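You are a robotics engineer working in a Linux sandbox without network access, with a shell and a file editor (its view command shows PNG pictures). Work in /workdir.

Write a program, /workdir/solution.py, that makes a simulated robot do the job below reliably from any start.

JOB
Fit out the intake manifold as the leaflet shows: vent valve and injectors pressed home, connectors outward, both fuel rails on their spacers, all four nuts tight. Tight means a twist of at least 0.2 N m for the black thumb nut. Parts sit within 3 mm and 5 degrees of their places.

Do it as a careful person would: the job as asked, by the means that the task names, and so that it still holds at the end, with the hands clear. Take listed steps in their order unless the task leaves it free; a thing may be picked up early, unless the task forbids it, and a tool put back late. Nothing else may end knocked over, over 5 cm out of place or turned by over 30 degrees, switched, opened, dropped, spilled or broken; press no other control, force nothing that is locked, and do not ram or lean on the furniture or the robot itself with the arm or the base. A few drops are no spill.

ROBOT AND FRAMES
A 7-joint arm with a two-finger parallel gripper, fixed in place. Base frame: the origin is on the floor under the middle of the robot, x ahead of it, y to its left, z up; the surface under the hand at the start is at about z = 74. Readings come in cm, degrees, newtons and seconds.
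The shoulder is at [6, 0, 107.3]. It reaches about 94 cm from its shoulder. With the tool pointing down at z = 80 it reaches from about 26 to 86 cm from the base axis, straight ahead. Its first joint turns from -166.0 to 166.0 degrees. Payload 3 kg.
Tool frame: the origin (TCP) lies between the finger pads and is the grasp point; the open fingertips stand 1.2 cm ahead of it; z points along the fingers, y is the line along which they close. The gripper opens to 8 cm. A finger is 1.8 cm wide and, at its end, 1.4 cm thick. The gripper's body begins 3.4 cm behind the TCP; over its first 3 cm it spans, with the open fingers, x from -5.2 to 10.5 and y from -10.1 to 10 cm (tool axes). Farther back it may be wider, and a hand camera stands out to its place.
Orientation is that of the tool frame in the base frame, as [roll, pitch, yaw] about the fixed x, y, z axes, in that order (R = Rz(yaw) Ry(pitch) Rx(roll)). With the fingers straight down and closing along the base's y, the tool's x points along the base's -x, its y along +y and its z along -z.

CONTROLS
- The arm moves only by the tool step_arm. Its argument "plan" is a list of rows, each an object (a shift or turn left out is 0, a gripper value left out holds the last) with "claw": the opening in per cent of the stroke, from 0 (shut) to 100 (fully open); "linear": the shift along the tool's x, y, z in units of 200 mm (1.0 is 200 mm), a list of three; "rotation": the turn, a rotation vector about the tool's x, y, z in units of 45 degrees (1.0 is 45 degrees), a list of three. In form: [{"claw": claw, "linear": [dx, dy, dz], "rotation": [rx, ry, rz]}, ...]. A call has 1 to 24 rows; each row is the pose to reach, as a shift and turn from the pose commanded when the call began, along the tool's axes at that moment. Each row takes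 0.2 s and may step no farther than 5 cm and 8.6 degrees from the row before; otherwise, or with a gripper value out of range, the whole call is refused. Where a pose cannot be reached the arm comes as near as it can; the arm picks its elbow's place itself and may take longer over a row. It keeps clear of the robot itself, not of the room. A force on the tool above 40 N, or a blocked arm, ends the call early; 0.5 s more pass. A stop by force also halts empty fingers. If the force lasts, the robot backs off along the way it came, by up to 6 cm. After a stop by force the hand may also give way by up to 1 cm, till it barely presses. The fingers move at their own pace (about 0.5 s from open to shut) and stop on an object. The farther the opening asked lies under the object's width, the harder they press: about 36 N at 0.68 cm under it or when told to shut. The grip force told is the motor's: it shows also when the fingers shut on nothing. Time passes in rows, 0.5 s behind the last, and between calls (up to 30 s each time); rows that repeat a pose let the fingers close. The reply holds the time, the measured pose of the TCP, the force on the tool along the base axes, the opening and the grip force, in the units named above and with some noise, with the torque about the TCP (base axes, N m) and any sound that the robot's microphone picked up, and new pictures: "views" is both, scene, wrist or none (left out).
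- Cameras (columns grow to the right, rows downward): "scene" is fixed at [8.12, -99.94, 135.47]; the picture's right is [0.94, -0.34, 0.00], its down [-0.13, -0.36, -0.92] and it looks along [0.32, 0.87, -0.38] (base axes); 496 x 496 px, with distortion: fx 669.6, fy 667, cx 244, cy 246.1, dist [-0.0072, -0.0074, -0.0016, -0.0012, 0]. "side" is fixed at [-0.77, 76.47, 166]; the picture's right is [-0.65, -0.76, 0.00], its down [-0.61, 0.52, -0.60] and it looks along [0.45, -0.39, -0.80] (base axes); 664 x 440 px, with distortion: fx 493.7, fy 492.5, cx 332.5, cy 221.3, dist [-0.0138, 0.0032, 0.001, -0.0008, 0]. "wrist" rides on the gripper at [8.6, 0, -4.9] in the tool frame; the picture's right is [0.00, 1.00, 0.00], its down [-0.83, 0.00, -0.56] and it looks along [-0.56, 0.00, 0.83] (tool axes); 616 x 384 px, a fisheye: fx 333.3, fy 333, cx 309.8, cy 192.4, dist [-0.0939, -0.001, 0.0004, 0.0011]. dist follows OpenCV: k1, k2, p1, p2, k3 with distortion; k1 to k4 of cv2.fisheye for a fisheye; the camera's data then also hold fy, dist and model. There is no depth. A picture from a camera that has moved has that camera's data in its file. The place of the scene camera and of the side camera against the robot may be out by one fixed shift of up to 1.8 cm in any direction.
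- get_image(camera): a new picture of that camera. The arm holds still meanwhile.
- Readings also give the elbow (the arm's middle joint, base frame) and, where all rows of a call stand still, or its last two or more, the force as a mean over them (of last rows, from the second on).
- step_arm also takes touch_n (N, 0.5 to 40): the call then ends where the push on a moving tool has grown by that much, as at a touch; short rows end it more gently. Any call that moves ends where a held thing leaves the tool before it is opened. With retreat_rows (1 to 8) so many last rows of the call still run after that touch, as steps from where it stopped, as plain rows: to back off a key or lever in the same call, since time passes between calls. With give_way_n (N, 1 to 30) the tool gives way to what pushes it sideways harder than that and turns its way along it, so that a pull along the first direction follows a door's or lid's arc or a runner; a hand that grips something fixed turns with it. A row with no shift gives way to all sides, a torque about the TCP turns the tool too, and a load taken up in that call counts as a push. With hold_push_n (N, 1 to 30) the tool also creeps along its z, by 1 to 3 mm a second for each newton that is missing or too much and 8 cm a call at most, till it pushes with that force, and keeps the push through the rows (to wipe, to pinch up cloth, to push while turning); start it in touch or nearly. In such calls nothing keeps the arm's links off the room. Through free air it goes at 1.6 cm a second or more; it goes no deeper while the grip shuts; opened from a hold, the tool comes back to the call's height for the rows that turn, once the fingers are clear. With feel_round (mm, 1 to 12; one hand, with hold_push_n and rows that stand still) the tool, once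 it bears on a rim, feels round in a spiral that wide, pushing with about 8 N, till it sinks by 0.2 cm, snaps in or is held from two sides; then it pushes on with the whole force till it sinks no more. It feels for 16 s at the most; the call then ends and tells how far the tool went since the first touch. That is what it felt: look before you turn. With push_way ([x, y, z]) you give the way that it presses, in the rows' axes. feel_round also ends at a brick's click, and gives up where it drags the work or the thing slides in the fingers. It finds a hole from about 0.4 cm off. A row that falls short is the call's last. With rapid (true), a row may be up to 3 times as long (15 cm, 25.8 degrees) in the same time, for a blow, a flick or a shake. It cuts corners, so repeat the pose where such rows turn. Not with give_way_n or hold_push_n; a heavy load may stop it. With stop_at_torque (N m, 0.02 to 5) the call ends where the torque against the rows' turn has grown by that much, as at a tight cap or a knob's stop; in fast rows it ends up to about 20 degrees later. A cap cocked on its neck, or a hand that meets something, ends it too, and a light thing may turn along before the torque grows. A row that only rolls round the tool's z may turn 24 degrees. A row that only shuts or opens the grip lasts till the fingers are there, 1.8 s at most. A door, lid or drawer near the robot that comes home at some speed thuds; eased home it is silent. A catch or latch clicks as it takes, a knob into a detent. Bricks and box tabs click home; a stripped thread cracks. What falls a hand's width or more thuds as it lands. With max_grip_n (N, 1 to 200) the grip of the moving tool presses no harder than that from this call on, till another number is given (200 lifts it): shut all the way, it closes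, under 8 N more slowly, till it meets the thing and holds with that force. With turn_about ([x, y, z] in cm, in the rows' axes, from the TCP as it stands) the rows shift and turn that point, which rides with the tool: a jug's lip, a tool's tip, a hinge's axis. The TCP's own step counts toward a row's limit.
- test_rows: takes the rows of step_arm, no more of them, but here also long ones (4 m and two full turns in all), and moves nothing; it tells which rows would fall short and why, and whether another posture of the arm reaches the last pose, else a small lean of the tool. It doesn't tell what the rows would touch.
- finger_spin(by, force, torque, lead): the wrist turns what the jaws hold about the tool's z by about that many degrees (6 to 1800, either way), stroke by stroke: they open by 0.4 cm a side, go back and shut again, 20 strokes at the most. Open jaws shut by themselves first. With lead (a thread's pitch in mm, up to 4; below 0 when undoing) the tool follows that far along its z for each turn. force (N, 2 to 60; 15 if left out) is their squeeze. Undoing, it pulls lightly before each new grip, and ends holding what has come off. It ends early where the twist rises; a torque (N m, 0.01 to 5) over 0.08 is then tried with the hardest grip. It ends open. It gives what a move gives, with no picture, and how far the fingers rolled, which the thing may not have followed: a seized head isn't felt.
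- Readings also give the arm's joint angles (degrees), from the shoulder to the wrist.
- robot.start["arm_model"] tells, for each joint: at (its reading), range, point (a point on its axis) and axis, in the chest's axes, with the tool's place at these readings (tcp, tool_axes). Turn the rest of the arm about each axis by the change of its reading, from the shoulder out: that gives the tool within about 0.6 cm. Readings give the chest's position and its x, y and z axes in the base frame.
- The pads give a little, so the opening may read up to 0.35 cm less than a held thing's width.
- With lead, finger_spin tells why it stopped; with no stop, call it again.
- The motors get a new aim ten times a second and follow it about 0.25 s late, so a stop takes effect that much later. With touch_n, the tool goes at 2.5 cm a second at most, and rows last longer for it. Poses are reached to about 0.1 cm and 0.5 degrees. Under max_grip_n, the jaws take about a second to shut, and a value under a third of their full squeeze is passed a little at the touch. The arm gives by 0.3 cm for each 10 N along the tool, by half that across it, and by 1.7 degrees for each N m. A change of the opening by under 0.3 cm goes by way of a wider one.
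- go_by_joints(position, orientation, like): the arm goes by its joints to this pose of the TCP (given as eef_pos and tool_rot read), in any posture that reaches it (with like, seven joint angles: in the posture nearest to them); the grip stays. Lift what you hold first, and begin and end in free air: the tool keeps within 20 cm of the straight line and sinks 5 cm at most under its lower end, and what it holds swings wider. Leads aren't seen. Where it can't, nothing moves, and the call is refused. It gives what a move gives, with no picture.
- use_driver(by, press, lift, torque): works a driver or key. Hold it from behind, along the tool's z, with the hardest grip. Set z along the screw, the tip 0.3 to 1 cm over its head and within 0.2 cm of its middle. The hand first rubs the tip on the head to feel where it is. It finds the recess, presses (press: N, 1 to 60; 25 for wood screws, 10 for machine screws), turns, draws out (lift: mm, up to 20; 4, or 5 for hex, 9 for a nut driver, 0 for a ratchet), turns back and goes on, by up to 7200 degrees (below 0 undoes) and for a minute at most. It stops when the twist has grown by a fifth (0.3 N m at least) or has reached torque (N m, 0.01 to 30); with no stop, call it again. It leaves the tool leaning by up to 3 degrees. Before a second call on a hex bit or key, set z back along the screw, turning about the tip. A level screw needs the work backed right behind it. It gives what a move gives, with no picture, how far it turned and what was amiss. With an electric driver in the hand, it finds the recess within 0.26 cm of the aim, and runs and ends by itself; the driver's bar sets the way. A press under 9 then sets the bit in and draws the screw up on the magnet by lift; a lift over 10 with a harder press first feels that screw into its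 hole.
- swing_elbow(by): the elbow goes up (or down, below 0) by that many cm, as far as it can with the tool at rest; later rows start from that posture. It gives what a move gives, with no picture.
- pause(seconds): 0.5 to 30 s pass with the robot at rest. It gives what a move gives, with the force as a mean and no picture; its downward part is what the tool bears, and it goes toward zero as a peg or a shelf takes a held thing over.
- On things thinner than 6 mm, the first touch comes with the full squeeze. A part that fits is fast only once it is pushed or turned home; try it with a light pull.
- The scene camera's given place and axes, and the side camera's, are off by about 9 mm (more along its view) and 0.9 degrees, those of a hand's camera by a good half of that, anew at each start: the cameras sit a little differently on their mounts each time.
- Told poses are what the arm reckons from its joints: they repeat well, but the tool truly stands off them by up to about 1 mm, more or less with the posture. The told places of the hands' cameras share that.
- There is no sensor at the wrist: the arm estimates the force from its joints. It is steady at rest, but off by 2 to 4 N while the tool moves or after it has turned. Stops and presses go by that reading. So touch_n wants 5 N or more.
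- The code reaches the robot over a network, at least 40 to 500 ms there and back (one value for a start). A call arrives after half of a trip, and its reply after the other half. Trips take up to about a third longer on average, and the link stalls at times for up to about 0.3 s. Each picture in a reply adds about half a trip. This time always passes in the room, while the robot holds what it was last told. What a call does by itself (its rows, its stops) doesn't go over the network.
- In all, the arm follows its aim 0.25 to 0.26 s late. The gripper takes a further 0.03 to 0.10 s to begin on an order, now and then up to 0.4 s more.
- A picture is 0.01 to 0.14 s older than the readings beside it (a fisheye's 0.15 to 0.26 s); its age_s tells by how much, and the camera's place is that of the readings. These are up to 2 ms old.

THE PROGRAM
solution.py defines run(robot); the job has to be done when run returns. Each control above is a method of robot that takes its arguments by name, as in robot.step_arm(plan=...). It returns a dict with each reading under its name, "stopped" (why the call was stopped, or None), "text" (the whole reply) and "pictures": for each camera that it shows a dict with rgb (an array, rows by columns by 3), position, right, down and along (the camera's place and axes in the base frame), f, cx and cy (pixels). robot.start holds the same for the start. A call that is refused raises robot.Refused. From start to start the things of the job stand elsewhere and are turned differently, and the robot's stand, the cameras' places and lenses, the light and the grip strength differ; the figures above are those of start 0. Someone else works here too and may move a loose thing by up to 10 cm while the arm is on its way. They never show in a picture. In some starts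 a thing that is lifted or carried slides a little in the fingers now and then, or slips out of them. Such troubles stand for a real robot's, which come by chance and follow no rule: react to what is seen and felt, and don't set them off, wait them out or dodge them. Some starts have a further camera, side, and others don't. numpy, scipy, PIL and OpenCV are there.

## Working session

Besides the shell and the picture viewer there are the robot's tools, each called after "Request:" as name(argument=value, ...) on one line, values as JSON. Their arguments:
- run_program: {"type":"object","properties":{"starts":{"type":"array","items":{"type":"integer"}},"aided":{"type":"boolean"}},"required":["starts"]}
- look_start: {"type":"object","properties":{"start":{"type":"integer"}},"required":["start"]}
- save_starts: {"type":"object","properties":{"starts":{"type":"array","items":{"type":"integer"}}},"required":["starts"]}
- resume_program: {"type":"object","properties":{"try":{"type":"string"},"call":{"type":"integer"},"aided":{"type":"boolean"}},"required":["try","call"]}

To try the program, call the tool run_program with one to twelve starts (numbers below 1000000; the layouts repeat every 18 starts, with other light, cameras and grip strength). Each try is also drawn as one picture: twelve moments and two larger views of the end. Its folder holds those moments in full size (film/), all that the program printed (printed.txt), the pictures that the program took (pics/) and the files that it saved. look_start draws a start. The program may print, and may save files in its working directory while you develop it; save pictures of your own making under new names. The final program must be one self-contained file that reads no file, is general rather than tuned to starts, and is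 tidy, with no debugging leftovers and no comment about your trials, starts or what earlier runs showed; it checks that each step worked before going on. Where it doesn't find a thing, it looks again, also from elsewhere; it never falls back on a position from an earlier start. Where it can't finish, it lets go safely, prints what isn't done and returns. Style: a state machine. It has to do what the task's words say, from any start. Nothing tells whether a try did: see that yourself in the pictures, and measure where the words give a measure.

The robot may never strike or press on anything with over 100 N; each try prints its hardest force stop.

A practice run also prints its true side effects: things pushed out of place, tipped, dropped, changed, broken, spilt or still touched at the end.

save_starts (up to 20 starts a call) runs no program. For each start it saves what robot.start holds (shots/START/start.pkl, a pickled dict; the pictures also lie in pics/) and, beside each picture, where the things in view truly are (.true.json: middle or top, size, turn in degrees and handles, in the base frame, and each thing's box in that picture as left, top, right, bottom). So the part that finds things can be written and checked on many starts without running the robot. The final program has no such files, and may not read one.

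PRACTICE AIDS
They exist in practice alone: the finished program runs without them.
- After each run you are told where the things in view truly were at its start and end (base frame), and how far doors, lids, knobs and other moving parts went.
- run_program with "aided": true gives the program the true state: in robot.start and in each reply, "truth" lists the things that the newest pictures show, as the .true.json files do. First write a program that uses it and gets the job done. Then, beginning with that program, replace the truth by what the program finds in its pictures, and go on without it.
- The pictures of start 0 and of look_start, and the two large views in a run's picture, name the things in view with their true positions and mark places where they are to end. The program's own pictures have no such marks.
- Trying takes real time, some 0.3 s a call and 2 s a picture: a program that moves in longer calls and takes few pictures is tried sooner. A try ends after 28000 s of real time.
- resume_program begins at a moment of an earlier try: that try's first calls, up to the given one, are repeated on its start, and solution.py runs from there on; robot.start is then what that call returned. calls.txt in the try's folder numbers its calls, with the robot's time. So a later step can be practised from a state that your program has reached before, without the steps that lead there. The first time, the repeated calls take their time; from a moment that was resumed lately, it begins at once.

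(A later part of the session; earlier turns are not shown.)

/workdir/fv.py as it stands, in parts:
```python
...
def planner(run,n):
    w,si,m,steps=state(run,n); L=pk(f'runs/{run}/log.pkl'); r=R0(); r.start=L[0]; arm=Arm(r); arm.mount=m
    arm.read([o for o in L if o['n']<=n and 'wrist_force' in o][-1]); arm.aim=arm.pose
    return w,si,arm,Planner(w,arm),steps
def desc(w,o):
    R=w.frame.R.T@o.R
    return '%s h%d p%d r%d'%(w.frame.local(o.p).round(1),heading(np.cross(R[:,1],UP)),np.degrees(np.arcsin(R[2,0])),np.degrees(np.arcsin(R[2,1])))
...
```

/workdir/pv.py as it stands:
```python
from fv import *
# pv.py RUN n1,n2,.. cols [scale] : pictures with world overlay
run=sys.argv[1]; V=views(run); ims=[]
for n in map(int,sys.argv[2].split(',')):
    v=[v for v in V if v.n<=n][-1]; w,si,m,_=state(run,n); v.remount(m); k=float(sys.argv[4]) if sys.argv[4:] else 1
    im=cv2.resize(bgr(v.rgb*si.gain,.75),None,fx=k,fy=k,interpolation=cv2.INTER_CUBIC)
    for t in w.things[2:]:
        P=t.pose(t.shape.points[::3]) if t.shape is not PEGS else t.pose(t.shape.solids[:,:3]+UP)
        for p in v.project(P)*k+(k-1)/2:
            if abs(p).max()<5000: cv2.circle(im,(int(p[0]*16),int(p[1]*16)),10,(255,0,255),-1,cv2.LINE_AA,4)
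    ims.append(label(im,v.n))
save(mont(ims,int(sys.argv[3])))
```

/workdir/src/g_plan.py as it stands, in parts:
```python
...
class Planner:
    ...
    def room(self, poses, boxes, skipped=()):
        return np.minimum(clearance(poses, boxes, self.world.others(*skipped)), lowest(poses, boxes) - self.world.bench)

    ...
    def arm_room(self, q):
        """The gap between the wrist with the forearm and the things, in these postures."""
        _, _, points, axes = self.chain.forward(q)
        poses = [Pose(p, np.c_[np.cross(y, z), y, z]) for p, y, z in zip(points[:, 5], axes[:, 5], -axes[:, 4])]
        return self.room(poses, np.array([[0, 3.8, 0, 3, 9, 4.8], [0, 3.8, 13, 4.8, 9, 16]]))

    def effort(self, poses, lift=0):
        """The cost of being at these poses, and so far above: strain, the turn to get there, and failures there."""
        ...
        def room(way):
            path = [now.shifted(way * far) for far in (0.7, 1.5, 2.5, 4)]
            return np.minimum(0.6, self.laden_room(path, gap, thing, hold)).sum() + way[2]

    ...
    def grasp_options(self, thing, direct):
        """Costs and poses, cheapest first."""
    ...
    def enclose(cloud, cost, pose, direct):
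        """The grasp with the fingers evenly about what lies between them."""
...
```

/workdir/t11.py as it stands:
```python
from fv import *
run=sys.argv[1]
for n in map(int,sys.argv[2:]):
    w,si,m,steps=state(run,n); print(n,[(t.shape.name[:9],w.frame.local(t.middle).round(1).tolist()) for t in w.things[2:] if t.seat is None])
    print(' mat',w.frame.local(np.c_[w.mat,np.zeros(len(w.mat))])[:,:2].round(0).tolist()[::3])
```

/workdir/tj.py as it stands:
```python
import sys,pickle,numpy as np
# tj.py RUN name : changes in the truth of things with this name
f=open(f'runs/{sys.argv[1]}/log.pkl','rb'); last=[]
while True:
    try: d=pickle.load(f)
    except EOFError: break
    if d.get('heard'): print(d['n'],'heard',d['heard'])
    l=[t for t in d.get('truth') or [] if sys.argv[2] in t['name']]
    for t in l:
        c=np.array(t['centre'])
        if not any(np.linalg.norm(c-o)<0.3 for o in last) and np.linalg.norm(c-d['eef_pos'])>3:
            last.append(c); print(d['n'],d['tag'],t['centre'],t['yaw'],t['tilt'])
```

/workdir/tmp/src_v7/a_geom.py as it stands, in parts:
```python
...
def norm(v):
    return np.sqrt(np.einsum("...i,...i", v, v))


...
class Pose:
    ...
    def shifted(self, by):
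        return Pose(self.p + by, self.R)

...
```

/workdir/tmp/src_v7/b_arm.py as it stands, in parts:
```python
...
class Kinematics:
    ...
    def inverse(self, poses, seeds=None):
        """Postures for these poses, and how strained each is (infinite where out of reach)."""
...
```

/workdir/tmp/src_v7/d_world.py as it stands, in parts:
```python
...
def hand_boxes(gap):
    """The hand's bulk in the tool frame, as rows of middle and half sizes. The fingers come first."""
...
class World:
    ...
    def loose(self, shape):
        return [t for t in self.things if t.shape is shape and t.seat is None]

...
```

```bash
cd /workdir && cat src/f_survey.py
```

```text
# ----------------------------------------------------------------------------- survey

BENCH_HEIGHT = 74.0  # only roughly; it is measured together with the manifold
WANTED = {INJECTOR: 8, VALVE: 1, SPACER: 4, NUT: 4, RAIL: 2}


def bores(view, centre, half, cell):
    """Places about centre, at its height, that look like a dark bore in a bright rim, and how much; best first."""
    steps = np.arange(-half, half, cell)
    points = centre + steps[:, None] * EX + steps[:, None, None] * EY
    rgb = view.sample(view.project(points))
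    grey = cv2.GaussianBlur(rgb.min(2), (0, 0), 0.12 / cell)
    hole = cv2.GaussianBlur(rgb.max(2), (0, 0), 0.2 / cell)
    rim = np.sort([np.roll(grey, np.round(way[:2] * 0.95 / cell).astype(int), (0, 1)) for way in circle(12)], 0)[2]
    likeness = (rim - hole) / (rim + hole + 30) * (norm(points - centre) < half - 1)
    peaks = (likeness == maximum_filter(likeness, int(1.8 / cell))) & (likeness > 0.1)
    order = np.argsort(-likeness[peaks])
    return points[peaks][order], likeness[peaks][order]


def find_manifold(view):
    """The manifold's frame, roughly, from the pattern of its ports, and how many of them show."""
    eye, height = view.pose.p, BENCH_HEIGHT + PORTS[0, 2]
    spots = (bores(view, view.at_height(view.centre, height), 60, 0.2)[0][:45] - eye) @ [1, 1j, 0]
    model, count, best = PORTS @ [1, 1j, 0], 0, None
    for (a, b), (i, j) in itertools.product(itertools.permutations(spots, 2), ((0, 6), (1, 7), (2, 4), (3, 5), (0, 3))):
        factor = (b - a) / (model[j] - model[i])
        if abs(abs(factor) - 1) < 0.15:
            gaps = abs((a + factor * (model - model[i]))[:, None] - spots)
            score = np.sum(np.maximum(0, 1 - gaps.min(1) ** 2))
            if score > count:
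                count, best = score, gaps
    if count < 4.6:
        return None, 0
    seen = best.min(1) < 1
    factor, shift = np.polyfit(model[seen], spots[best.argmin(1)[seen]], 1)
    origin = eye + np.array([shift.real, shift.imag, height - eye[2]]) / abs(factor) - PORTS[0, 2] * UP
    frames = [Pose(origin, turn(UP, np.degrees(np.angle(factor)) + half)) for half in (0, 180)]
    vents = [bores(view, frame(VENT), 2, 0.1)[1].max(initial=0) for frame in frames]
    return frames[np.argmax(vents)], count * (max(vents) > 0.2)


def align(frame, views):
    """A first joint estimate of the manifold's frame and the camera's mount, from the bores."""
    places, x = np.r_[PORTS, [VENT]], np.zeros(10)

    def settle(x):
        mount = Pose(x[4:7], turn(x[7:], norm(x[7:])))
        for view in views:
            view.remount(mount)
        return Pose(frame.p + x[:3], turn(UP, x[3]) @ frame.R), mount

    def misses(x):
        points = settle(x)[0](places)
        return np.concatenate([view.project(points[k]) - pixel for view, k, pixel in sightings] + [x / 3])

    for half in (3.5, 2.0):
        sightings = []
        for view, (k, point) in itertools.product(views, enumerate(settle(x)[0](places))):
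            if view.holds(view.project(point)) and angle(view.pose.p - point, UP) < 50:
                sightings += [(view, k, view.project(spot)) for spot in bores(view, point, half, 0.08)[0][:1]]
        x = least_squares(misses, x, loss="soft_l1", f_scale=0.5, max_nfev=25).x
    return settle(x)


class Chart:
    """The bench from above, at some height over it, as the evidence of all pictures for each material."""

    CELL, HALF = 0.5, 75

    def __init__(self, sight, views, height):
        steps = np.arange(-self.HALF, self.HALF + 0.1, self.CELL)
        self.frame = sight.world.frame
        points = self.frame(height * UP + steps[:, None] * EX + steps[:, None, None] * EY).reshape(-1, 3)
        total, weight = np.zeros((len(points), OTHER + 1), np.float32), np.zeros(len(points), np.float32)
        for view in views:
            seen = sight.world.shows(view, points)
            share = (40 / norm(view.pose.p - points[seen])) ** 8
            total[seen] += share[:, None] * sight.materials(view, points[seen])
            weight[seen] += share
        self.looks = (total / (weight[:, None] + 1e-9)).reshape(len(steps), len(steps), -1)
        self.known = (weight > 0).reshape(len(steps), len(steps)).astype(np.float32)
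        mat = cv2.morphologyEx(np.uint8(self.looks[..., MAT] > 0.6), cv2.MORPH_OPEN, np.ones((3, 3)))
        hull = cv2.convexHull(max(cv2.findContours(mat, cv2.RETR_EXTERNAL, cv2.CHAIN_APPROX_SIMPLE)[0], key=cv2.contourArea))
        self.known *= cv2.fillConvexPoly(0 * mat, hull, 1)
        self.outline = self.frame(np.c_[hull[:, 0] * self.CELL - self.HALF, np.zeros(len(hull))])[:, :2].astype(np.float32)

    def blank(self, points):
        """Takes the area about these points out of later searches."""
        cells = np.int32((self.frame.local(points)[:, :2] + self.HALF) / self.CELL)
        cv2.fillConvexPoly(self.known, cv2.convexHull(cells), 0)

    def rectangles(self, material, size):
        """Poses of the likeliest patches of this material and size."""
        middle, found = (self.HALF / self.CELL,) * 2, []
        layers = np.dstack([self.looks[..., material] * self.known, self.known])
        inner = 2 * np.int32(np.array(size) / self.CELL / 2) + 1
        for yaw in range(0, 180, 3):
            turned = cv2.warpAffine(layers, cv2.getRotationMatrix2D(middle, yaw, 1), layers.shape[:2])
            inside, whole = (cv2.boxFilter(turned, -1, tuple(k.tolist()), normalize=False) for k in (inner, inner + 6))
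            rim, area = whole - inside, np.prod(inner + 6) - np.prod(inner)
            score = np.minimum(inside[..., 0] / (0.7 * inside[..., 1] + 0.3 * np.prod(inner)), 0.95) \
                * ((rim[..., 1] - rim[..., 0]) / (0.7 * rim[..., 1] + 0.3 * area)) ** 2
            for row, column in np.argwhere((score == cv2.dilate(score, np.ones((15, 15)))) & (score > 0.03 + 0.5 * score.max()))[:20]:
                place = turn(UP, yaw) @ [column * self.CELL - self.HALF, row * self.CELL - self.HALF, 0]
                found.append((score[row, column], self.frame @ Pose(place, turn(UP, yaw))))
        kept = []
        for _, pose in best_of(found):
            if all(norm(pose.p - other.p) > 0.4 * max(size) for other in kept):
                kept.append(pose)
        return kept[:4]


class Surveyor:
    """Finds the things on the bench in pictures and enters them in the world."""

    def __init__(self, sight):
        self.sight, self.world = sight, sight.world

    def take_stock(self, views):
        """Finds anew all that is not fitted. The leaflet and the holders count as unmoved if they do not show."""
        world, standing = self.world, {shape: self.world.loose(shape) for shape in (LEAFLET, RACK, BOARD, BLOCK)}
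        world.things = [t for t in world.things if t.seat is not None or t in (world.manifold, world.casting)]
        chart = Chart(self.sight, views, 1.6)
        world.mat = chart.outline
        sheet = Pose([0, -14, 0], turn(EX, -LEAFLET_LEAN))
        world.things += self.find_large(LEAFLET, 1, chart.rectangles(PAPER, (42, 28)), views, sheet) or standing[LEAFLET]
        chart.blank(world.frame(CASTING.points))
        for leaflet in world.loose(LEAFLET):
            chart.blank(leaflet.pose(LEAFLET.points * [1.3, 1, 2]))
        for shape, count in ((RAIL, self.lacking(RAIL)), (RACK, 1), (BOARD, 1), (BLOCK, 1)):
            places = chart.rectangles(RED if shape is RAIL else PAPER, 2 * shape.blocks[0, 3:5])
            world.things += self.find_large(shape, count, places, views) or standing.get(shape, [])
            for thing in world.loose(shape):
                chart.blank(thing.pose(shape.points))
        for board in world.loose(BOARD):
            away = (board.pose.R.T @ world.frame.R)[1, 1] > 0
            world.things.append(Thing(PEGS, board.pose @ Pose(R=turn(UP, 0 if away else 180))))
        for shape in (INJECTOR, VALVE, SPACER, NUT):
            self.find_small(shape, views)

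    def lacking(self, shape):
        return WANTED[shape] - sum(t.shape is shape for t in self.world.things)

    def find_large(self, shape, count, places, views, offset=Pose()):
        found = []
        for place in places:
            if all(norm(level(t.middle - place.p)) > 6 for t in self.world.things):
                near = self.sight.nearest(views, place(2.5 * UP), 5)
                poses = [self.sight.fit(shape, place @ Pose(R=turn(UP, yaw)) @ offset, near, FLAT,
                                        reaches=(2.0, 1.0, 0.5, 0.2)) for yaw in (0, 180)]
                found.append(max(((self.sight.match(shape, o, near), o) for o in poses), key=first))
        return [Thing(shape, pose, score) for score, pose in best_of(found, count) if score > 0.42]

    def red_points(self, views):
        """Points in space that look red in most pictures and belong to no known thing."""
        world, clouds = self.world, []
        for view in views:
            pixels = 4 * np.argwhere(evidence(view.smooth[::4, ::4] * self.sight.gain)[..., RED] > 0.6)[:, ::-1]
            clouds += [view.at_height(pixels[::len(pixels) // 500 + 1], world.bench + z) for z in np.arange(0.5, 19, 0.5)]
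        points = np.concatenate(clouds + [[world.frame.p]])
        points = points[sum(self.sight.materials(view, points)[:, RED] > 0.5 for view in views) >= max(2, 0.7 * len(views))]
        for thing in world.things:
            if thing.shape in (RAIL, LEAFLET):
                points = points[np.any(abs(thing.pose.local(points) - thing.shape.middle) > np.ptp(thing.shape.points, axis=0) / 2 + 1.5, 1)]
        return np.unique(np.round(points / 0.6), axis=0) * 0.6

    def find_rail(self, views):
        """Adds a rail, however it lies, along the longest line of red points."""
        def beside(origin, way):
            return points[norm(np.cross(points - origin, way)) < 1.8]

        points, found = self.red_points(views), []
        if len(points) < 50:
            return
        lines = [(a, unit(b - a)) for a, b in np.random.default_rng(0).choice(points, (400, 2)) if norm(b - a) > 8]
        origin, way = max(lines, key=lambda line: len(beside(*line)), default=(points[0], EX))
        for _ in range(3):
            near = beside(origin, way)
            origin, way = near.mean(0), np.linalg.svd(near - near.mean(0), full_matrices=False)[2][0]
        along = np.sort((near - origin) @ way)
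        along = max(np.split(along, np.nonzero(np.diff(along) > 5)[0] + 1), key=len)
        places = {round(end - side * RAIL.blocks[0, 3]) for end, side in zip(np.percentile(along, (0.5, 99.5)), (-1, 1))}
        for roll in (0, 270, 180, 30, 330, 60, 300, 90, 135, 225):
            for x, side in itertools.product(places, (-1, 1)):
                across = unit(np.cross(UP, side * way))
                R = np.c_[side * way, across, np.cross(side * way, across)] @ turn(EX, roll)
                pose = self.sight.fit(RAIL, Pose(origin + x * way - R @ RAIL.core, R), views, (1.5, 1, 1, 15, 3, 3),
                                      axes=R, reaches=(1.5, 0.8, 0.4, 0.2, 0.1))
                doubt = max(ramp(self.ears_seen(pose, views), 0.9, 0.3), lowest([pose], RAIL.boxes)[0] < self.world.bench - 0.8)
                found.append((self.sight.match(RAIL, pose, views) - 0.25 * doubt - 0.05 * max(0, pose.R[2, 1]), pose))
            if max(found, key=first)[0] > 0.72:
                break
        score, pose = max(found, key=first)
        if score > 0.45:
            self.world.things.append(Thing(RAIL, self.refine_rail(pose, views), score, views))

    def refine_rail(self, pose, views):
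        """A rail's exact pose; if it lies about flat on the bench, it is taken to do so."""
        for R in turn(UP, heading(pose.R[:, 0])) @ RAIL.rests:
            flat = Pose(pose(RAIL.core) - R @ RAIL.core, R)
            height = lowest([flat], RAIL.boxes)[0] - self.world.bench
            if abs(height) < 0.6 and angle(pose.axis, flat.axis) < 12 and abs(pose.R[2, 0]) < 0.015:
                return self.sight.fit(RAIL, flat.shifted(-height * UP), views, FLAT, reaches=(1.0, 0.5, 0.2, 0.1))
        return self.sight.fit(RAIL, pose, views, (0.6, 0.6, 0.6, 5, 2, 2), axes=pose.R, reaches=(1.0, 0.5, 0.2, 0.1))

    def ears_seen(self, pose, views):
        """How much of a rail's ears is red where this pose has them, in the picture that agrees least."""
        shares = []
        for view, ear in itertools.product(views, EARS):
            points = pose(ear + 0.5 * UP + 0.72 * circle(16))
            points = points[self.world.shows(view, points)]
            if len(points) > 8 and norm(view.pose.p - points[0]) < 50:
                shares.append(np.mean(self.sight.materials(view, points)[:, RED] > 0.3))
        return min(shares, default=1)

    def find_small(self, shape, views):
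        """Adds as many parts of this shape as the world lacks."""
        world, lacking = self.world, self.lacking(shape)
        if lacking <= 0:
            return
        leads = [(*self.trace(shape, view, pixel, views), view, pixel) for view in views for pixel in self.blobs(shape, view)]
        found, tried = [], []
        for support, point, view, pixel in best_of(leads):
            if sum(t.score > 0.62 for t in found) >= lacking + 1 or len(tried) > 3 * lacking + 12 or support < 0.15:
                break
            if sum(norm(point - other) < 1.5 for other in tried) < 2 and not world.explains(view, pixel, found):
                tried.append(point)
                near = self.sight.nearest(views, point + 0.5 * UP, 4)
                score, pose = self.identify(shape, point, near)
                room = clearance([pose], [(*shape.core, 0.01, 0.01, 0.01)], world.bulky + found)[0]
                if score > 0.45 and room > 0.3 and world.margin(pose(shape.core)) > -0.8:
                    found.append(Thing(shape, pose, score, near))
        world.things += sorted(found, key=lambda t: -t.score)[:lacking]

    def blobs(self, shape, view):
        """Middles of patches of the shape's telling colour that are of about its size and not accounted for."""
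        mask = np.uint8(evidence(view.smooth * self.sight.gain)[..., shape.key] > 0.45)
        depth = cv2.GaussianBlur(cv2.distanceTransform(cv2.morphologyEx(mask, cv2.MORPH_CLOSE, np.ones((5, 5))),
                                                       cv2.DIST_L2, 5), (0, 0), 1.5)
        pixels = np.argwhere((depth == cv2.dilate(depth, np.ones((11, 11)))) & (depth > 2))[:, ::-1]
        spots = view.at_height(pixels, self.world.bench + 1)
        radii = depth[pixels[:, 1], pixels[:, 0]] * norm(spots - view.pose.p) / view.focal[0] / shape.radius
        keep = view.holds(pixels) & (radii > (0.55 if shape is NUT else 0.3)) & (radii < 1.7) & self.world.beside_fingers(view, spots)
        bright = [t for t in self.world.things if t.shape.key not in (WOOD, OTHER)]
        return [pixel for pixel, spot in zip(pixels[keep], spots[keep])
                if self.world.margin(spot) > -2 and not self.world.explains(view, pixel, bright)]

    def trace(self, shape, view, pixel, views):
        """How well, at best, the other pictures agree on a point along this pixel's ray, and that point."""
        heights = np.arange(0.8, 11, 0.3)
        points = view.at_height(pixel, self.world.bench + heights)
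        total, count = np.zeros(len(points)), np.zeros(len(points))
        for other in views:
            if norm(other.pose.p - view.pose.p) > 4:
                seen = self.world.shows(other, points) * np.minimum(1, 45 / norm(points - other.pose.p)) ** 3
                total, count = total + seen * self.sight.materials(other, points)[:, shape.key], count + seen
        support = ((total + 0.3) / (count + 1) - 0.02 * heights) * self.world.shows(view, points)
        if shape.key == BLACK:  # the manifold has many dark hollows
            support /= 1 + np.all(abs(self.world.frame.local(points[support.argmax()]))[:2] < CASTING.points.max(0)[:2])
        return support.max(), points[support.argmax()]

    def centre(self, shape, point, views):
        """The middle of the space about point that has the shape's telling colour in all pictures."""
        points = point + np.mgrid[-6:7, -6:7, -6:10].reshape(3, -1).T * 0.35
        points = points[points[:, 2] > self.world.bench]
        agree, count = 1.0, 0
        for view in views:
            seen = self.world.shows(view, points)
            agree, count = agree * np.where(seen, 0.03 + self.sight.materials(view, points)[:, shape.key], 0.4), count + seen
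        for width in (2.5, 1.5):
            point = np.average(points, 0, 1e-12 + agree * (count > 0) * np.exp(-(norm(points - point) / width) ** 2 / 2))
        return point

    def identify(self, shape, point, views):
        """The best pose, with its score, of a part whose telling colour shows at about this point."""
        sight, point, eye, found = self.sight, self.centre(shape, point, views), views[0].pose.p, []
        floors = {round(self.world.floor(point + UP + aside), 2) for aside in circle(5)}
        for floor, rest in itertools.product(floors, shape.rests):
            height = floor + (rest @ shape.mark)[2] - (shape.points @ rest[2]).min()
            mark = point + (eye - point) * (height - point[2]) / (eye[2] - point[2])
            sectors = [[0]] if shape.round and abs(rest[2, 2]) > 0.9 else np.arange(0, 360, 12).reshape(5, -1)
            groups = [[Pose(mark - R @ shape.mark, R) for R in (turn(UP, yaw) @ rest for yaw in yaws)] for yaws in sectors]
            found.append(sight.choose(shape, groups, views, RESTING, 1))
        best = max(found, key=first)
        if best[0] < 0.6 and len(views) > 1:
            rolls = [turn(UP, roll) for roll in range(0, 360, 360 if shape.round else 30)]
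            groups = [[Pose(point - R @ shape.mark, R) for R in swing(UP, way) @ rolls] for way in sphere(70)]
            score, pose = sight.choose(shape, groups, views, FREE, 3)
            best = max(best, (score - 0.04, pose), key=first)
        return best
```

```bash
cd /workdir && python3 ls.py 033_start143 0:500 s | tail -60; python3 tj.py 033_start143 inj | tail -40
```

```text
 LOCATE SURVEY
15 inj .72[-23.1 7.8 1.] t90 c12.7 p19 MOVE_ASIDE SEARCH
29 val .87[7.9 -15.6 2.1] t0 c0.6 p9 >c0.1 H.89/-10 felt [.05 .03 -.25] snap C.88 [-.03 .05 .03] [. .1 -.1]
53 inj .67[-22.7 14.3 .9] t90 c5.0 p0 H.81/-21 >c1.0 H.78/-20 [.01 .02 -.03] snap C.70 [-.03 .02 -.08] [.1 -.2 -2.6] y87.0/-93
80 inj .80[-9.2 -18.3 1.4] t58 c4.0 p28r-17 H.79/2 >c0.4 H.77/1 [-. .02 -.08] snap C.70 [.06 -.01 -.09] [-.1 -.3 -.4] y-90.0/90 ADJUST C.71 [. -.06 -.06] [-.4 .4 .1] y-90.0/90
119 inj .73[-28. -18.7 .9] t90 c2.3 p0 H.85/23 >c1.1 H.85/24 [-. .1 -.13] snap C.73 [-.03 -.04 -.12] [-.5 . 4.3] y94.0/-86 ADJUST C.70 [-.05 -.01 -.09] [-.1 .1 .2] y90.0/-90
162 inj .69[-46. -4.2 .9] t90 c2.6 p0 H.83/25 H.82/-2 >c0.8 H.81/-2 [.02 -.22 -.22] snap C.70 [.02 -.07 -.02] [-.3 .1 2.1] y-88.0/92 ADJUST C.69 [-.01 -.05 -.1] [-.2 .4 -.1] y-90.0/90
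209 inj .75[-33.2 11.8 .9] t90 c8.5 p0 MOVE_ASIDE SEARCH
222 inj .66[-46. -3.9 .8] t89 c2.7 p0 H.75/-20 >c2.0 H.82/-20 [.02 .14 -.27] snap C.68 [.05 -.03 -.08] [-.2 . -.5] y-91.0/90
250 inj .75[-38.8 1.8 .9] t90 c9.8 p-9 MOVE_ASIDE SEARCH
263 inj .67[-43.9 3.7 .9] t90 c2.8 p-9r-3 H.77/-20 >c1.2 H.79/-20 felt [-.02 -.07 .06] snap C.70 [.04 -.02 -.09] [-.3 -.3 .5] y-89.0/91
287 inj .00[-28.8 32.2 .7] t89 .61/1[-25.3 35.9 .9] t90
289 inj .72[-45.3 12.7 .9] t91 c2.8 p0 H.84/23 H.82/-1 >c1.1 H.83/-1 [-.03 .18 -.24] snap C.71 [-.02 .04 -.11] [.2 -.4 .8] y91.0/-89 SURVEY SURVEY SURVEY LEAVE
0 start [58.8, 27.1, 74.9] 84.0 90
0 start [32.7, 13.2, 75.5] -172.0 58
0 start [32.4, 32.0, 74.9] 71.0 90
0 start [63.8, 49.3, 74.9] 39.0 90
0 start [52.9, 42.8, 74.9] 112.0 90
0 start [83.2, 32.7, 74.9] -48.0 90
0 start [62.9, 37.2, 74.9] 1.0 90
0 start [65.3, 26.7, 74.9] -2.0 90
26 MOVE_ASIDE [46.9, 50.0, 74.9] 85.0 90
44 heard snap
72 heard snap
78 FIT [62.0, -12.8, 82.3] 87.0 0
101 heard snap
103 heard pop
104 FIT [40.0, -1.6, 82.3] -90.0 0
113 heard snap
140 heard snap
145 heard pop
146 FIT [62.0, 9.6, 82.3] 94.0 0
151 heard snap
152 heard pop
154 heard snap
188 heard snap
191 heard pop
192 FIT [40.0, -12.8, 82.4] -88.0 0
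201 heard snap
243 heard snap
247 FIT [40.0, 20.8, 82.3] -91.0 0
254 PICK [52.6, 42.7, 74.9] 112.0 90
257 MOVE_ASIDE [54.7, 47.9, 78.0] 112.0 90
258 MOVE_ASIDE [54.7, 47.9, 75.0] 111.0 90
282 heard snap
285 FIT [40.0, 9.6, 82.3] -89.0 0
289 PICK [87.3, 29.0, 74.9] -49.0 90
316 heard snap
322 FIT [62.0, -1.6, 82.3] 91.0 0
```

```bash
cd /workdir && python3 ls.py 033_start143 284:292 v | tail -30; python3 t11.py 033_start143 289 330 370; python3 pv.py 033_start143 287,288 2; ls runs/033_start143 | head -20
```

```text
  #284 1 p=[39.97 9.81 83.92] F=[.0 -1.9 -.7] gap=4.35/0
  #285 4 p=[40.03 11.7 88.9] F=[.5 -2.9 -1.2] gap=4.35/0
== CHECK injector t=728
  #286 9P p=[38.95 5.68 92.64] F=[.8 1.5 .1] gap=7.95/0
  #287 14P p=[44.2 10.84 92.46] F=[-1.6 -1.3 .7] gap=7.95/0
check .70 [.04 -.02 -.09] [-.3 -.3 .5] at [-5.6 -11. 8.2] t0 TRUE [-. -.04 -.13] t0 y-89.0/91
== CHOOSE injector t=735
== PICK injector t=735
  #288 go_by_joints p=[78.98 33.38 92.45] F=[-1.0 .2 -2.3] gap=7.95/0
  #289 7P p=[79.01 33.38 82.2] F=[-1.9 1.5 .3] gap=5.35/0
confirm 3 .00 [.42 4.79] at [-28.8 32.2 .7] t89
confirm 1 .61 [5.2 2.68] at [-25.3 35.9 .9] t90 TRUE [-.53 -.09 .21] t90 y-49.0/127
== CHOOSE injector t=752
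== PICK injector t=752
  #290 14P p=[64.32 49.82 82.4] F=[.7 -2.1 .5] gap=7.95/0
confirm 3 .72 [.18 122.62] at [-45.3 12.7 .9] t91 TRUE [-.17 -.12 .01] t90 y39.0/-134
grasp c2.8 w3.7/5.0 True [-44.7 13. 1.5] h39 p0 r0
  #291 14 p=[63.98 48.7 82.5] F=[-1.8 1.3 -.8] gap=4.95/0
  #292 15 {touch_n: 7} p=[63.97 48.73 75.5] F=[.2 -.4 .2] gap=4.95/0
289 [('leaflet', [0.3, 33.5, 13.0]), ('fuel rail', [-22.8, 21.2, 1.2]), ('fuel rail', [21.0, 20.5, 1.2]), ('injector ', [-31.5, -2.0, 1.0]), ('peg board', [30.6, -2.0, 0.4]), ('valve blo', [41.0, -2.0, 0.9]), ('pegs', [30.6, -2.0, 1.4]), ('injector', [-46.2, 13.8, 0.3]), ('spacer', [30.9, 14.6, 1.5]), ('spacer', [26.1, 14.5, 1.5]), ('spacer', [29.4, -17.2, 1.5]), ('spacer', [3.2, 14.6, 1.5]), ('nut', [35.5, 13.3, 0.9]), ('nut', [45.5, 3.4, 0.8]), ('nut', [41.8, 9.5, 0.9]), ('nut', [52.8, 3.0, 0.8]), ('injector', [-25.3, 35.9, 0.9])]
 mat [[29.0, -21.0], [58.0, 28.0], [-56.0, 46.0], [-59.0, 3.0], [-58.0, -21.0]]
330 [('leaflet', [0.3, 33.5, 13.0]), ('fuel rail', [-22.8, 21.2, 1.2]), ('fuel rail', [21.0, 20.5, 1.2]), ('injector ', [-31.5, -2.0, 1.0]), ('peg board', [30.6, -2.0, 0.4]), ('valve blo', [41.0, -2.0, 0.9]), ('pegs', [30.6, -2.0, 1.4]), ('spacer', [30.9, 14.6, 1.5]), ('spacer', [26.1, 14.5, 1.5]), ('spacer', [29.4, -17.2, 1.5]), ('spacer', [3.2, 14.6, 1.5]), ('nut', [35.5, 13.3, 0.9]), ('nut', [45.5, 3.4, 0.8]), ('nut', [41.8, 9.5, 0.9]), ('nut', [52.8, 3.0, 0.8]), ('injector', [-25.3, 35.9, 0.9])]
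 mat [[29.0, -21.0], [58.0, 28.0], [-56.0, 46.0], [-59.0, 3.0], [-58.0, -21.0]]
370 [('leaflet', [0.3, 33.5, 13.0]), ('fuel rail', [-22.8, 21.2, 1.2]), ('fuel rail', [21.0, 20.5, 1.2]), ('injector ', [-31.5, -2.0, 1.0]), ('peg board', [30.5, -2.0, 0.4]), ('valve blo', [41.0, -2.0, 0.9]), ('pegs', [30.5, -2.0, 1.4]), ('injector', [-25.0, 36.2, 0.9]), ('spacer', [3.2, 14.6, 1.5]), ('spacer', [30.9, 14.6, 1.5]), ('spacer', [26.1, 14.5, 1.5]), ('spacer', [29.5, -17.2, 1.5]), ('nut', [35.5, 13.3, 0.8]), ('nut', [41.8, 9.5, 0.8]), ('nut', [45.5, 3.4, 0.8]), ('nut', [52.8, 2.9, 0.8])]
 mat [[59.0, -22.0], [58.0, 46.0], [-58.0, 45.0], [-59.0, -16.0]]
calls.txt
film
film.png
fits.pkl
log.pkl
log.txt
pics
printed.txt
solution.py
states.pkl
```

View /workdir/runs/033_start143/film.png

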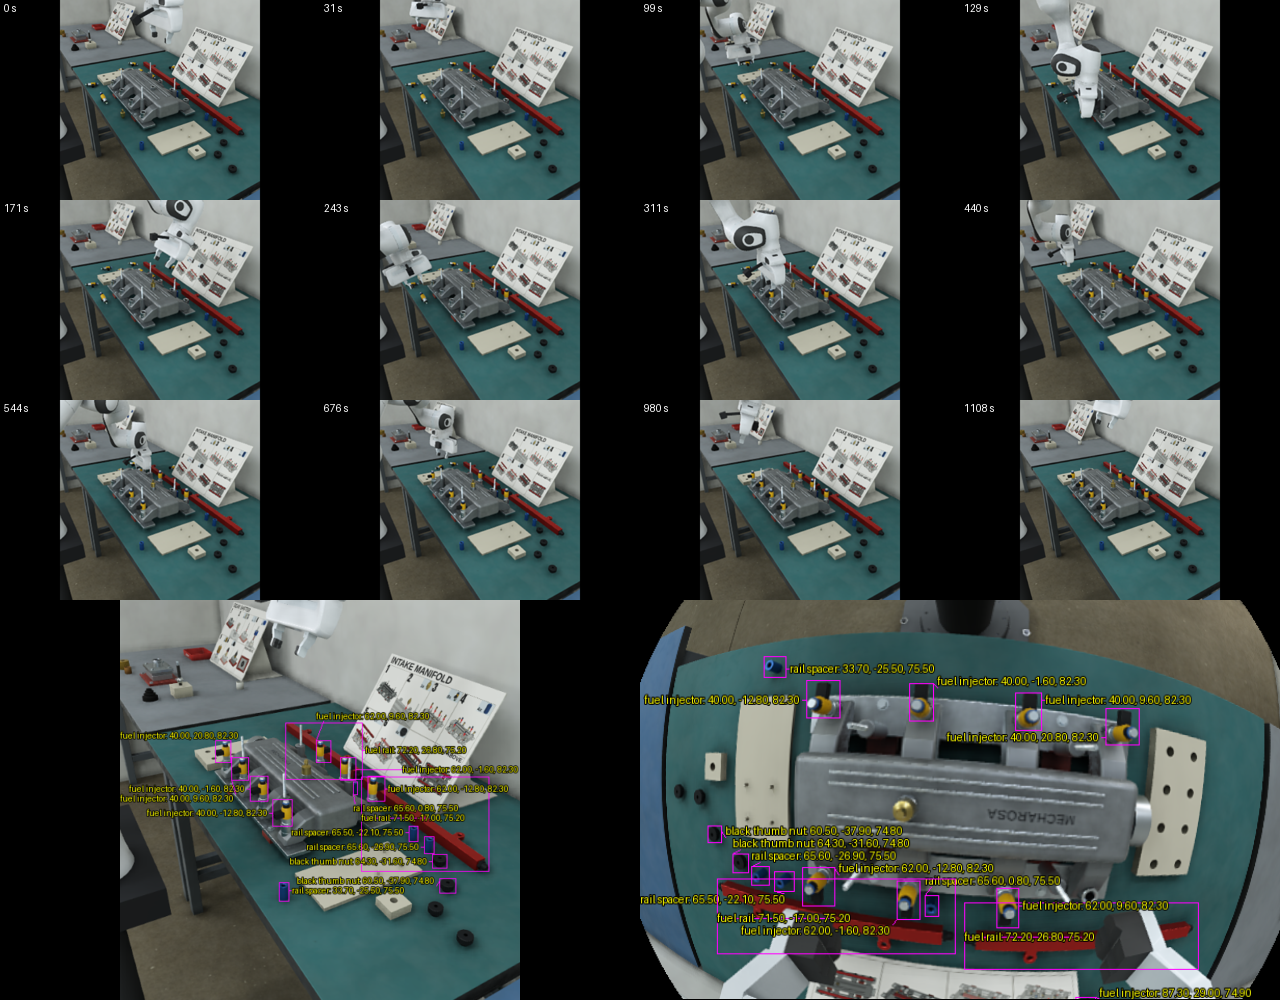

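```bash
cd /workdir && cat src/b_arm.py | sed -n 1,80p; grep -n "LEAFLET" src/c_shapes.py; cat g27.py
```

```text
# -------------------------------------------------------------------------------- arm

class Setback(Exception):
    """A step did not work out."""


class Kinematics:
    """The arm's chain, for many postures at a time. Angles are in degrees."""

    def __init__(self, start):
        model = start["arm_model"]
        chest = Pose(start["chest position"], np.array(start["chest axes"]).T)
        self.zero = np.array(model["at"])
        self.low, self.high = np.array(model["range"], float).T
        self.low[[1, 3]] = -60, 29  # the upper arm is not to lean far back, nor the elbow to pass its full stretch
        self.points = chest(model["point"])
        self.axes = unit(np.array(model["axis"]) @ chest.R.T)
        self.tool = chest @ Pose(model["tcp"], Rotation.from_matrix(np.array(model["tool_axes"]).T).as_matrix())
        self.shoulder = self.points[0]
        self.cross = np.cross(np.eye(3), self.axes[:, None])

    def forward(self, q):
        """Tool positions and axes, and each joint's point and axis."""
        a = np.radians(np.atleast_2d(q) - self.zero)[:, :, None, None]
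        steps = np.eye(3) + np.sin(a) * self.cross + (1 - np.cos(a)) * (self.cross @ self.cross)
        R, t, points, axes = np.tile(np.eye(3), (len(a), 1, 1)), 0, [], []
        for j in range(7):
            points.append(R @ self.points[j] + t)
            axes.append(R @ self.axes[j])
            R = R @ steps[:, j]
            t = points[j] - R @ self.points[j]
        return R @ self.tool.p + t, R @ self.tool.R, np.stack(points, 1), np.stack(axes, 1)

    def inverse(self, poses, seeds=None):
        """Postures for these poses, and how strained each is (infinite where out of reach)."""
        p, R = stack(poses)
        if seeds is None:
            q = np.tile([0.0, 20, 0, 115, 0, 45, 0], (len(p), 1))
            q[:, 0] = heading(p - 20 * R[:, :, 2] - self.shoulder)
            rest = np.swapaxes(self.forward(q)[1], 1, 2) @ R
            roll = np.degrees(np.arctan2(rest[:, 1, 0] - rest[:, 0, 1], rest[:, 0, 0] + rest[:, 1, 1]))
            middle = (self.low[6] + self.high[6]) / 2
            q[:, 6] = middle + wrap(roll - middle)
        else:
            q = np.array(np.broadcast_to(seeds, (len(p), 7)), float)
        ease = np.array([1, 1, 0.3, 1, 1, 1, 1.0])
        for _ in range(30):
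            at, now, points, axes = self.forward(q)
            miss = np.c_[(p - at) / 30, Rotation.from_matrix(R @ np.swapaxes(now, 1, 2)).as_rotvec()]
            if np.abs(miss).max() < 2e-4:
                break
            J = np.concatenate([np.cross(axes, at[:, None] - points) / 30, axes], 2)
            A = np.swapaxes(J, 1, 2) @ (J * ease[:, None]) + 2e-4 * np.eye(6)
            step = np.degrees(ease * (J @ np.linalg.solve(A, miss[..., None]))[..., 0])
            q += step * np.minimum(1, 20 / (np.abs(step).max(1, keepdims=True) + 1e-9))
            q[:, 3] = np.maximum(q[:, 3], self.low[3])
        spare = np.outer(4 + 8 * np.cos(np.radians(q[:, 4])) ** 2, np.arange(7) == 3)  # won by swinging the folded elbow out
        room = np.minimum(q - self.low, self.high + spare - q)
        strain = np.sum(np.maximum(0, 1 - room / 30) ** 2, 1) + ramp(q[:, 3] - self.high[3], -6, 6)
        return q, np.where((np.abs(miss).max(1) < 2e-3) & (room.min(1) > 6), strain, np.inf)


class Arm:
    """Sends the tool along poses given in the base frame, and keeps the latest readings."""

    def __init__(self, robot):
        self.robot = robot
        self.chain = Kinematics(robot.start)
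        self.mount = Pose()
        self.sounds = []  # snaps and pops not yet attended to, each with the tool's place
        self.read(robot.start)
        self.aim = self.pose

    def read(self, reply):
        self.pose = Pose(reply["eef_pos"], Rotation.from_euler("xyz", reply["tool_rot"], degrees=True).as_matrix())
        self.joints = np.array(reply["joint angles"], float)
        self.force = np.array(reply.get("mean force", reply["wrist_force"]), float)
        self.torque = np.array(reply["torque"], float)
        self.gap = reply["finger_gap"]
        self.squeeze = reply["grip_force"]
198:LEAFLET = slab("leaflet", 42.0, 0.3, 29.7, PAPER)
199:LEAFLET_LEAN = 28.6
from fv import *
run,n=sys.argv[1],int(sys.argv[2])
w,si,arm,pl,steps=planner(run,n)
seats=next(filter(None,([s for s in st if not s.done] for st in steps)))
for t in w.loose(seats[0].shape):
    g=pl.grasp(t,seats)
    print(w.frame.local(t.middle),'axis',w.frame.R.T@t.pose.axis,'con',w.frame.R.T@t.pose.R[:,1],'margin %.1f'%w.margin(t.middle), g and ('c%.1f w%.1f/%.1f'%(g.cost,g.width,g.opening),desc(w,g.pose),'off %.0f'%(angle(g.pose.R[:,1],t.pose.axis)-90),t.pose.local(g.pose.p)))
```

```bash
cd /workdir && cat > g34.py <<'EOF'
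from fv import *
run,n=sys.argv[1],int(sys.argv[2])
w,si,arm,pl,steps=planner(run,n)
seats=next(filter(None,([s for s in st if not s.done] for st in steps)))
t=w.loose(seats[0].shape)[0]
print(t.middle, t.pose.axis, t.pose.R[:,1], norm(t.middle-arm.chain.shoulder), arm.chain.shoulder)
cloud = t.pose(np.r_[t.shape.points, t.shape.skin[:, :3]])
for direct in (True,False):
    opts=pl.grasp_options(t,direct)
    gs=[g for g in (pl.enclose(cloud,*o,direct) for o in opts) if g]
    poses=[g.pose for g in gs]
    q,strain=arm.chain.inverse(poses)
    ok=np.isfinite(strain)
    print(direct,len(opts),len(gs),'reach',ok.sum())
    gs=[g for g,o in zip(gs,ok) if o]; q=q[ok]
    if not gs: continue
    poses=[g.pose for g in gs]
    ar=pl.arm_room(q)
    rm=np.array([pl.room([g.pose],hand_boxes(g.opening+0.5),[t])[0] for g in gs])
    eb=pl.effort([g.pose.shifted(-7*g.pose.axis) for g in gs])
    print('arm room',(ar>0.5).sum(),'room',(rm>0.1).sum(),'back',np.isfinite(eb).sum())
    for k in np.argsort(-rm)[:12]:
        g=gs[k]; print('c%.1f w%.1f'%(g.cost,g.width),desc(w,g.pose),'room %.2f arm %.1f back %.1f'%(rm[k],ar[k],eb[k]),q[k].round())
EOF
python3 g34.py 033_start143 370; sed -n 80,170p src/b_arm.py
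```

```text
[87.18 29.07 74.93] [-0.75 -0.66  0.  ] [-0.65  0.74 -0.18] 92.11501364811866 [  5.99   0.   107.3 ]
True 102 102 reach 7
arm room 7 room 0 back 7
c2.0 w3.6 [-24.7  35.6   1.8] h-48 p19 r10 room -3.19 arm 2.0 back 1.3 [  20.   80.   -1.   41.   -2.   36. -201.]
c1.7 w3.7 [-24.7  35.7   1.7] h130 p-29 r0 room -4.06 arm 2.0 back 0.1 [ 16.  77.   6.  50.  14.  26. -36.]
c2.0 w3.6 [-24.7  35.6   1.8] h131 p-19 r-10 room -4.15 arm 2.0 back 0.1 [ 20.  80.  -1.  42.  -2.  36. -21.]
c2.2 w3.7 [-24.7  35.7   1.9] h130 p-29 r0 room -4.15 arm 2.0 back 0.1 [ 16.  77.   6.  50.  14.  26. -36.]
c2.1 w3.6 [-24.7  35.7   1.9] h131 p-29 r-5 room -4.16 arm 2.0 back 0.1 [ 17.  76.   5.  53.   9.  22. -33.]
c3.2 w3.7 [-24.6  35.8   2. ] h130 p-29 r4 room -4.16 arm 2.0 back 0.1 [ 14.  78.   8.  47.  18.  31. -39.]
c1.9 w3.6 [-24.7  35.7   1.9] h131 p-19 r-5 room -4.27 arm 2.0 back 0.1 [ 19.  83.   1.  35.   3.  41. -25.]
False 9756 9746 reach 725
arm room 609 room 0 back 613
c15.8 w3.9 [-24.6  34.1   1.8] h-120 p49 r0 room -0.33 arm 0.8 back 0.1 [ 34.  77. -18.  52. -48.  36. -81.]
c13.9 w3.9 [-24.3  34.5   1.9] h-120 p49 r0 room -0.74 arm 0.7 back 0.1 [ 33.  78. -18.  51. -47.  36. -82.]
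c13.1 w4.0 [-24.3  34.5   1.7] h-120 p49 r0 room -0.85 arm 0.6 back 0.1 [ 33.  78. -18.  50. -47.  36. -82.]
c13.6 w3.9 [-24.6  34.1   1.8] h-120 p39 r0 room -0.92 arm 2.0 back 0.1 [ 30.  77. -13.  49. -36.  38. -95.]
c16.2 w2.8 [-25.3  37.7   2.3] h-89 p49 r0 room -1.11 arm -1.8 back inf [  30.   84.  -26.   47.  -22.    7. -122.]
c14.3 w3.7 [-24.9  37.5   1.7] h-89 p49 r0 room -1.11 arm -2.4 back inf [  31.   84.  -27.   49.  -21.    5. -121.]
c15.6 w3.3 [-25.1  37.7   2. ] h-89 p49 r0 room -1.19 arm -2.0 back inf [  30.   84.  -26.   47.  -21.    6. -122.]
c14.8 w3.3 [-25.1  37.5   1.9] h-89 p49 r0 room -1.20 arm -2.2 back inf [  31.   84.  -27.   49.  -22.    5. -121.]
c15.7 w4.0 [-24.7  37.2   1.6] h-89 p49 r0 room -1.28 arm -2.6 back inf [  32.   83.  -28.   51.  -21.    4. -120.]
c15.3 w3.4 [-25.2  37.7   1.8] h-89 p49 r0 room -1.29 arm -2.1 back inf [  30.   85.  -26.   47.  -21.    7. -122.]
c15.2 w4.0 [-24.3  34.5   1.8] h-120 p39 r0 room -1.34 arm 2.0 back 0.1 [ 30.  78. -13.  48. -35.  38. -96.]
c15.1 w3.4 [-25.2  37.7   1.6] h-89 p49 r0 room -1.38 arm -2.2 back inf [  30.   85.  -26.   46.  -21.    7. -122.]
        self.squeeze = reply["grip_force"]
        self.width = self.gap + 0.0013 * self.squeeze  # allowing for the pads' give
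        self.stopped = reply["stopped"] or next((key for key in reply if key.startswith("out of reach")), None)
        self.sounds += [(sound, self.pose.p) for sound in re.findall("snap|pop", reply.get("heard") or "")]
        picture = reply.get("pictures", {}).get("wrist")
        self.view = View(picture, self.pose, self.gap, self.mount) if picture else None

    def call(self, control, **arguments):
        """Any control that leaves the tool at a pose of its own choosing."""
        reply = getattr(self.robot, control)(**arguments)
        self.read(reply)
        self.aim = self.pose
        return reply

    def picture(self):
        if self.view is None:
            picture = self.robot.get_image(camera="wrist")["pictures"]["wrist"]
            self.view = View(picture, self.pose, self.gap, self.mount)
        return self.view

    def send(self, rows, opening=None, look=False, **options):
        """One row for each pose. Tells whether all rows ran."""
        while rows:
            count = len(rows) if len(rows) <= 24 else min(24, len(rows) - 3)
            batch, rows, start = rows[:count], rows[count:], self.aim
            plan = [{"linear": (start.local(o.p) / 20).round(6).tolist(),
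                     "rotation": (rotvec(start.R.T @ o.R) / 45).round(6).tolist()} for o in batch]
            if opening is not None:
                plan[0]["claw"] = float(np.clip(opening / 8 * 100, 0, 100))
            self.read(self.robot.step_arm(plan=plan, views="wrist" if look and not rows else "none", **options))
            free = not rows and norm(self.force) < 4 and batch[-1].apart(self.pose)[0] > 0.25
            self.aim = self.pose if free or self.stopped or "hold_push_n" in options else batch[-1]
            if self.stopped:
                return False
        return True

    def move(self, *poses, step=4.5, rest=0, **options):
        """Straight from pose to pose, by step cm a row at the most, then so many rows at rest."""
        rows, last = [], self.aim
        for pose in poses:
            distance, degrees = last.apart(pose)
            count = int(np.ceil(max(distance / step, degrees / 8.3, 1e-6)))
            rows += [last.toward(pose, (k + 1) / count) for k in range(count)]
            last = pose
        return self.send(rows + [last] * rest, **options)

    def glide(self, path, step=4.7, rest=0, **options):
        """Along a finely divided path, easing in and out and round its corners."""
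        path = [self.aim] + path
        ways = np.diff(stack(path)[0], axis=0)
        bends = np.r_[0, norm(np.diff(ways / (norm(ways)[:, None] + 0.05), axis=0)) ** 2]
        cost = [max(d / step, a / 8.2) for d, a in (a.apart(b) for a, b in zip(path, path[1:]))]
        done = np.r_[0, np.cumsum(cost + 0.3 * (bends + np.roll(bends, -1)) + 1e-9)]
        pace = np.r_[0.55, np.ones(max(0, int(np.ceil(done[-1] - 1.35)))), 0.6, 0.2]
        marks = np.interp(np.cumsum(pace) / pace.sum() * done[-1], done, np.arange(len(path)))
        rows = [path[int(m)].toward(path[min(int(m) + 1, len(path) - 1)], m % 1) for m in marks[:-1]]
        return self.send(rows + [path[-1]] * (1 + rest), **options)

    def sweep(self, goal):
        """A path to goal as the joints would go, rising evenly, and its postures; no path if goal is out of reach."""
        q, strain = self.chain.inverse([self.aim, goal])
        q[0, 6] = self.joints[6] + wrap(q[0, 6] - self.joints[6])
        postures = np.linspace(*q, 50)
        p, R = self.chain.forward(postures)[:2]
        p[:, 2] = np.linspace(self.aim.p[2], goal.p[2], 50)
        return ([self.aim, *map(Pose, p[1:-1], R[1:-1]), goal] if np.isfinite(strain[1]) else None), postures

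    def leap(self, pose, posture):
        """Goes to a pose by the joints, if the arm can."""
        with contextlib.suppress(self.robot.Refused):
            self.call("go_by_joints", position=pose.p.tolist(), like=posture.tolist(),
                      orientation=Rotation.from_matrix(pose.R).as_euler("xyz", degrees=True).tolist())

    def raise_elbow(self):
        if abs(self.joints[2]) > 25:
            with contextlib.suppress(self.robot.Refused):
                self.call("swing_elbow", by=12)

    def grip(self, force=200, **options):
        self.send([self.aim], opening=0, max_grip_n=force, **options)

    def open(self, opening, **options):
        self.send([self.aim], opening=opening, **options)
```

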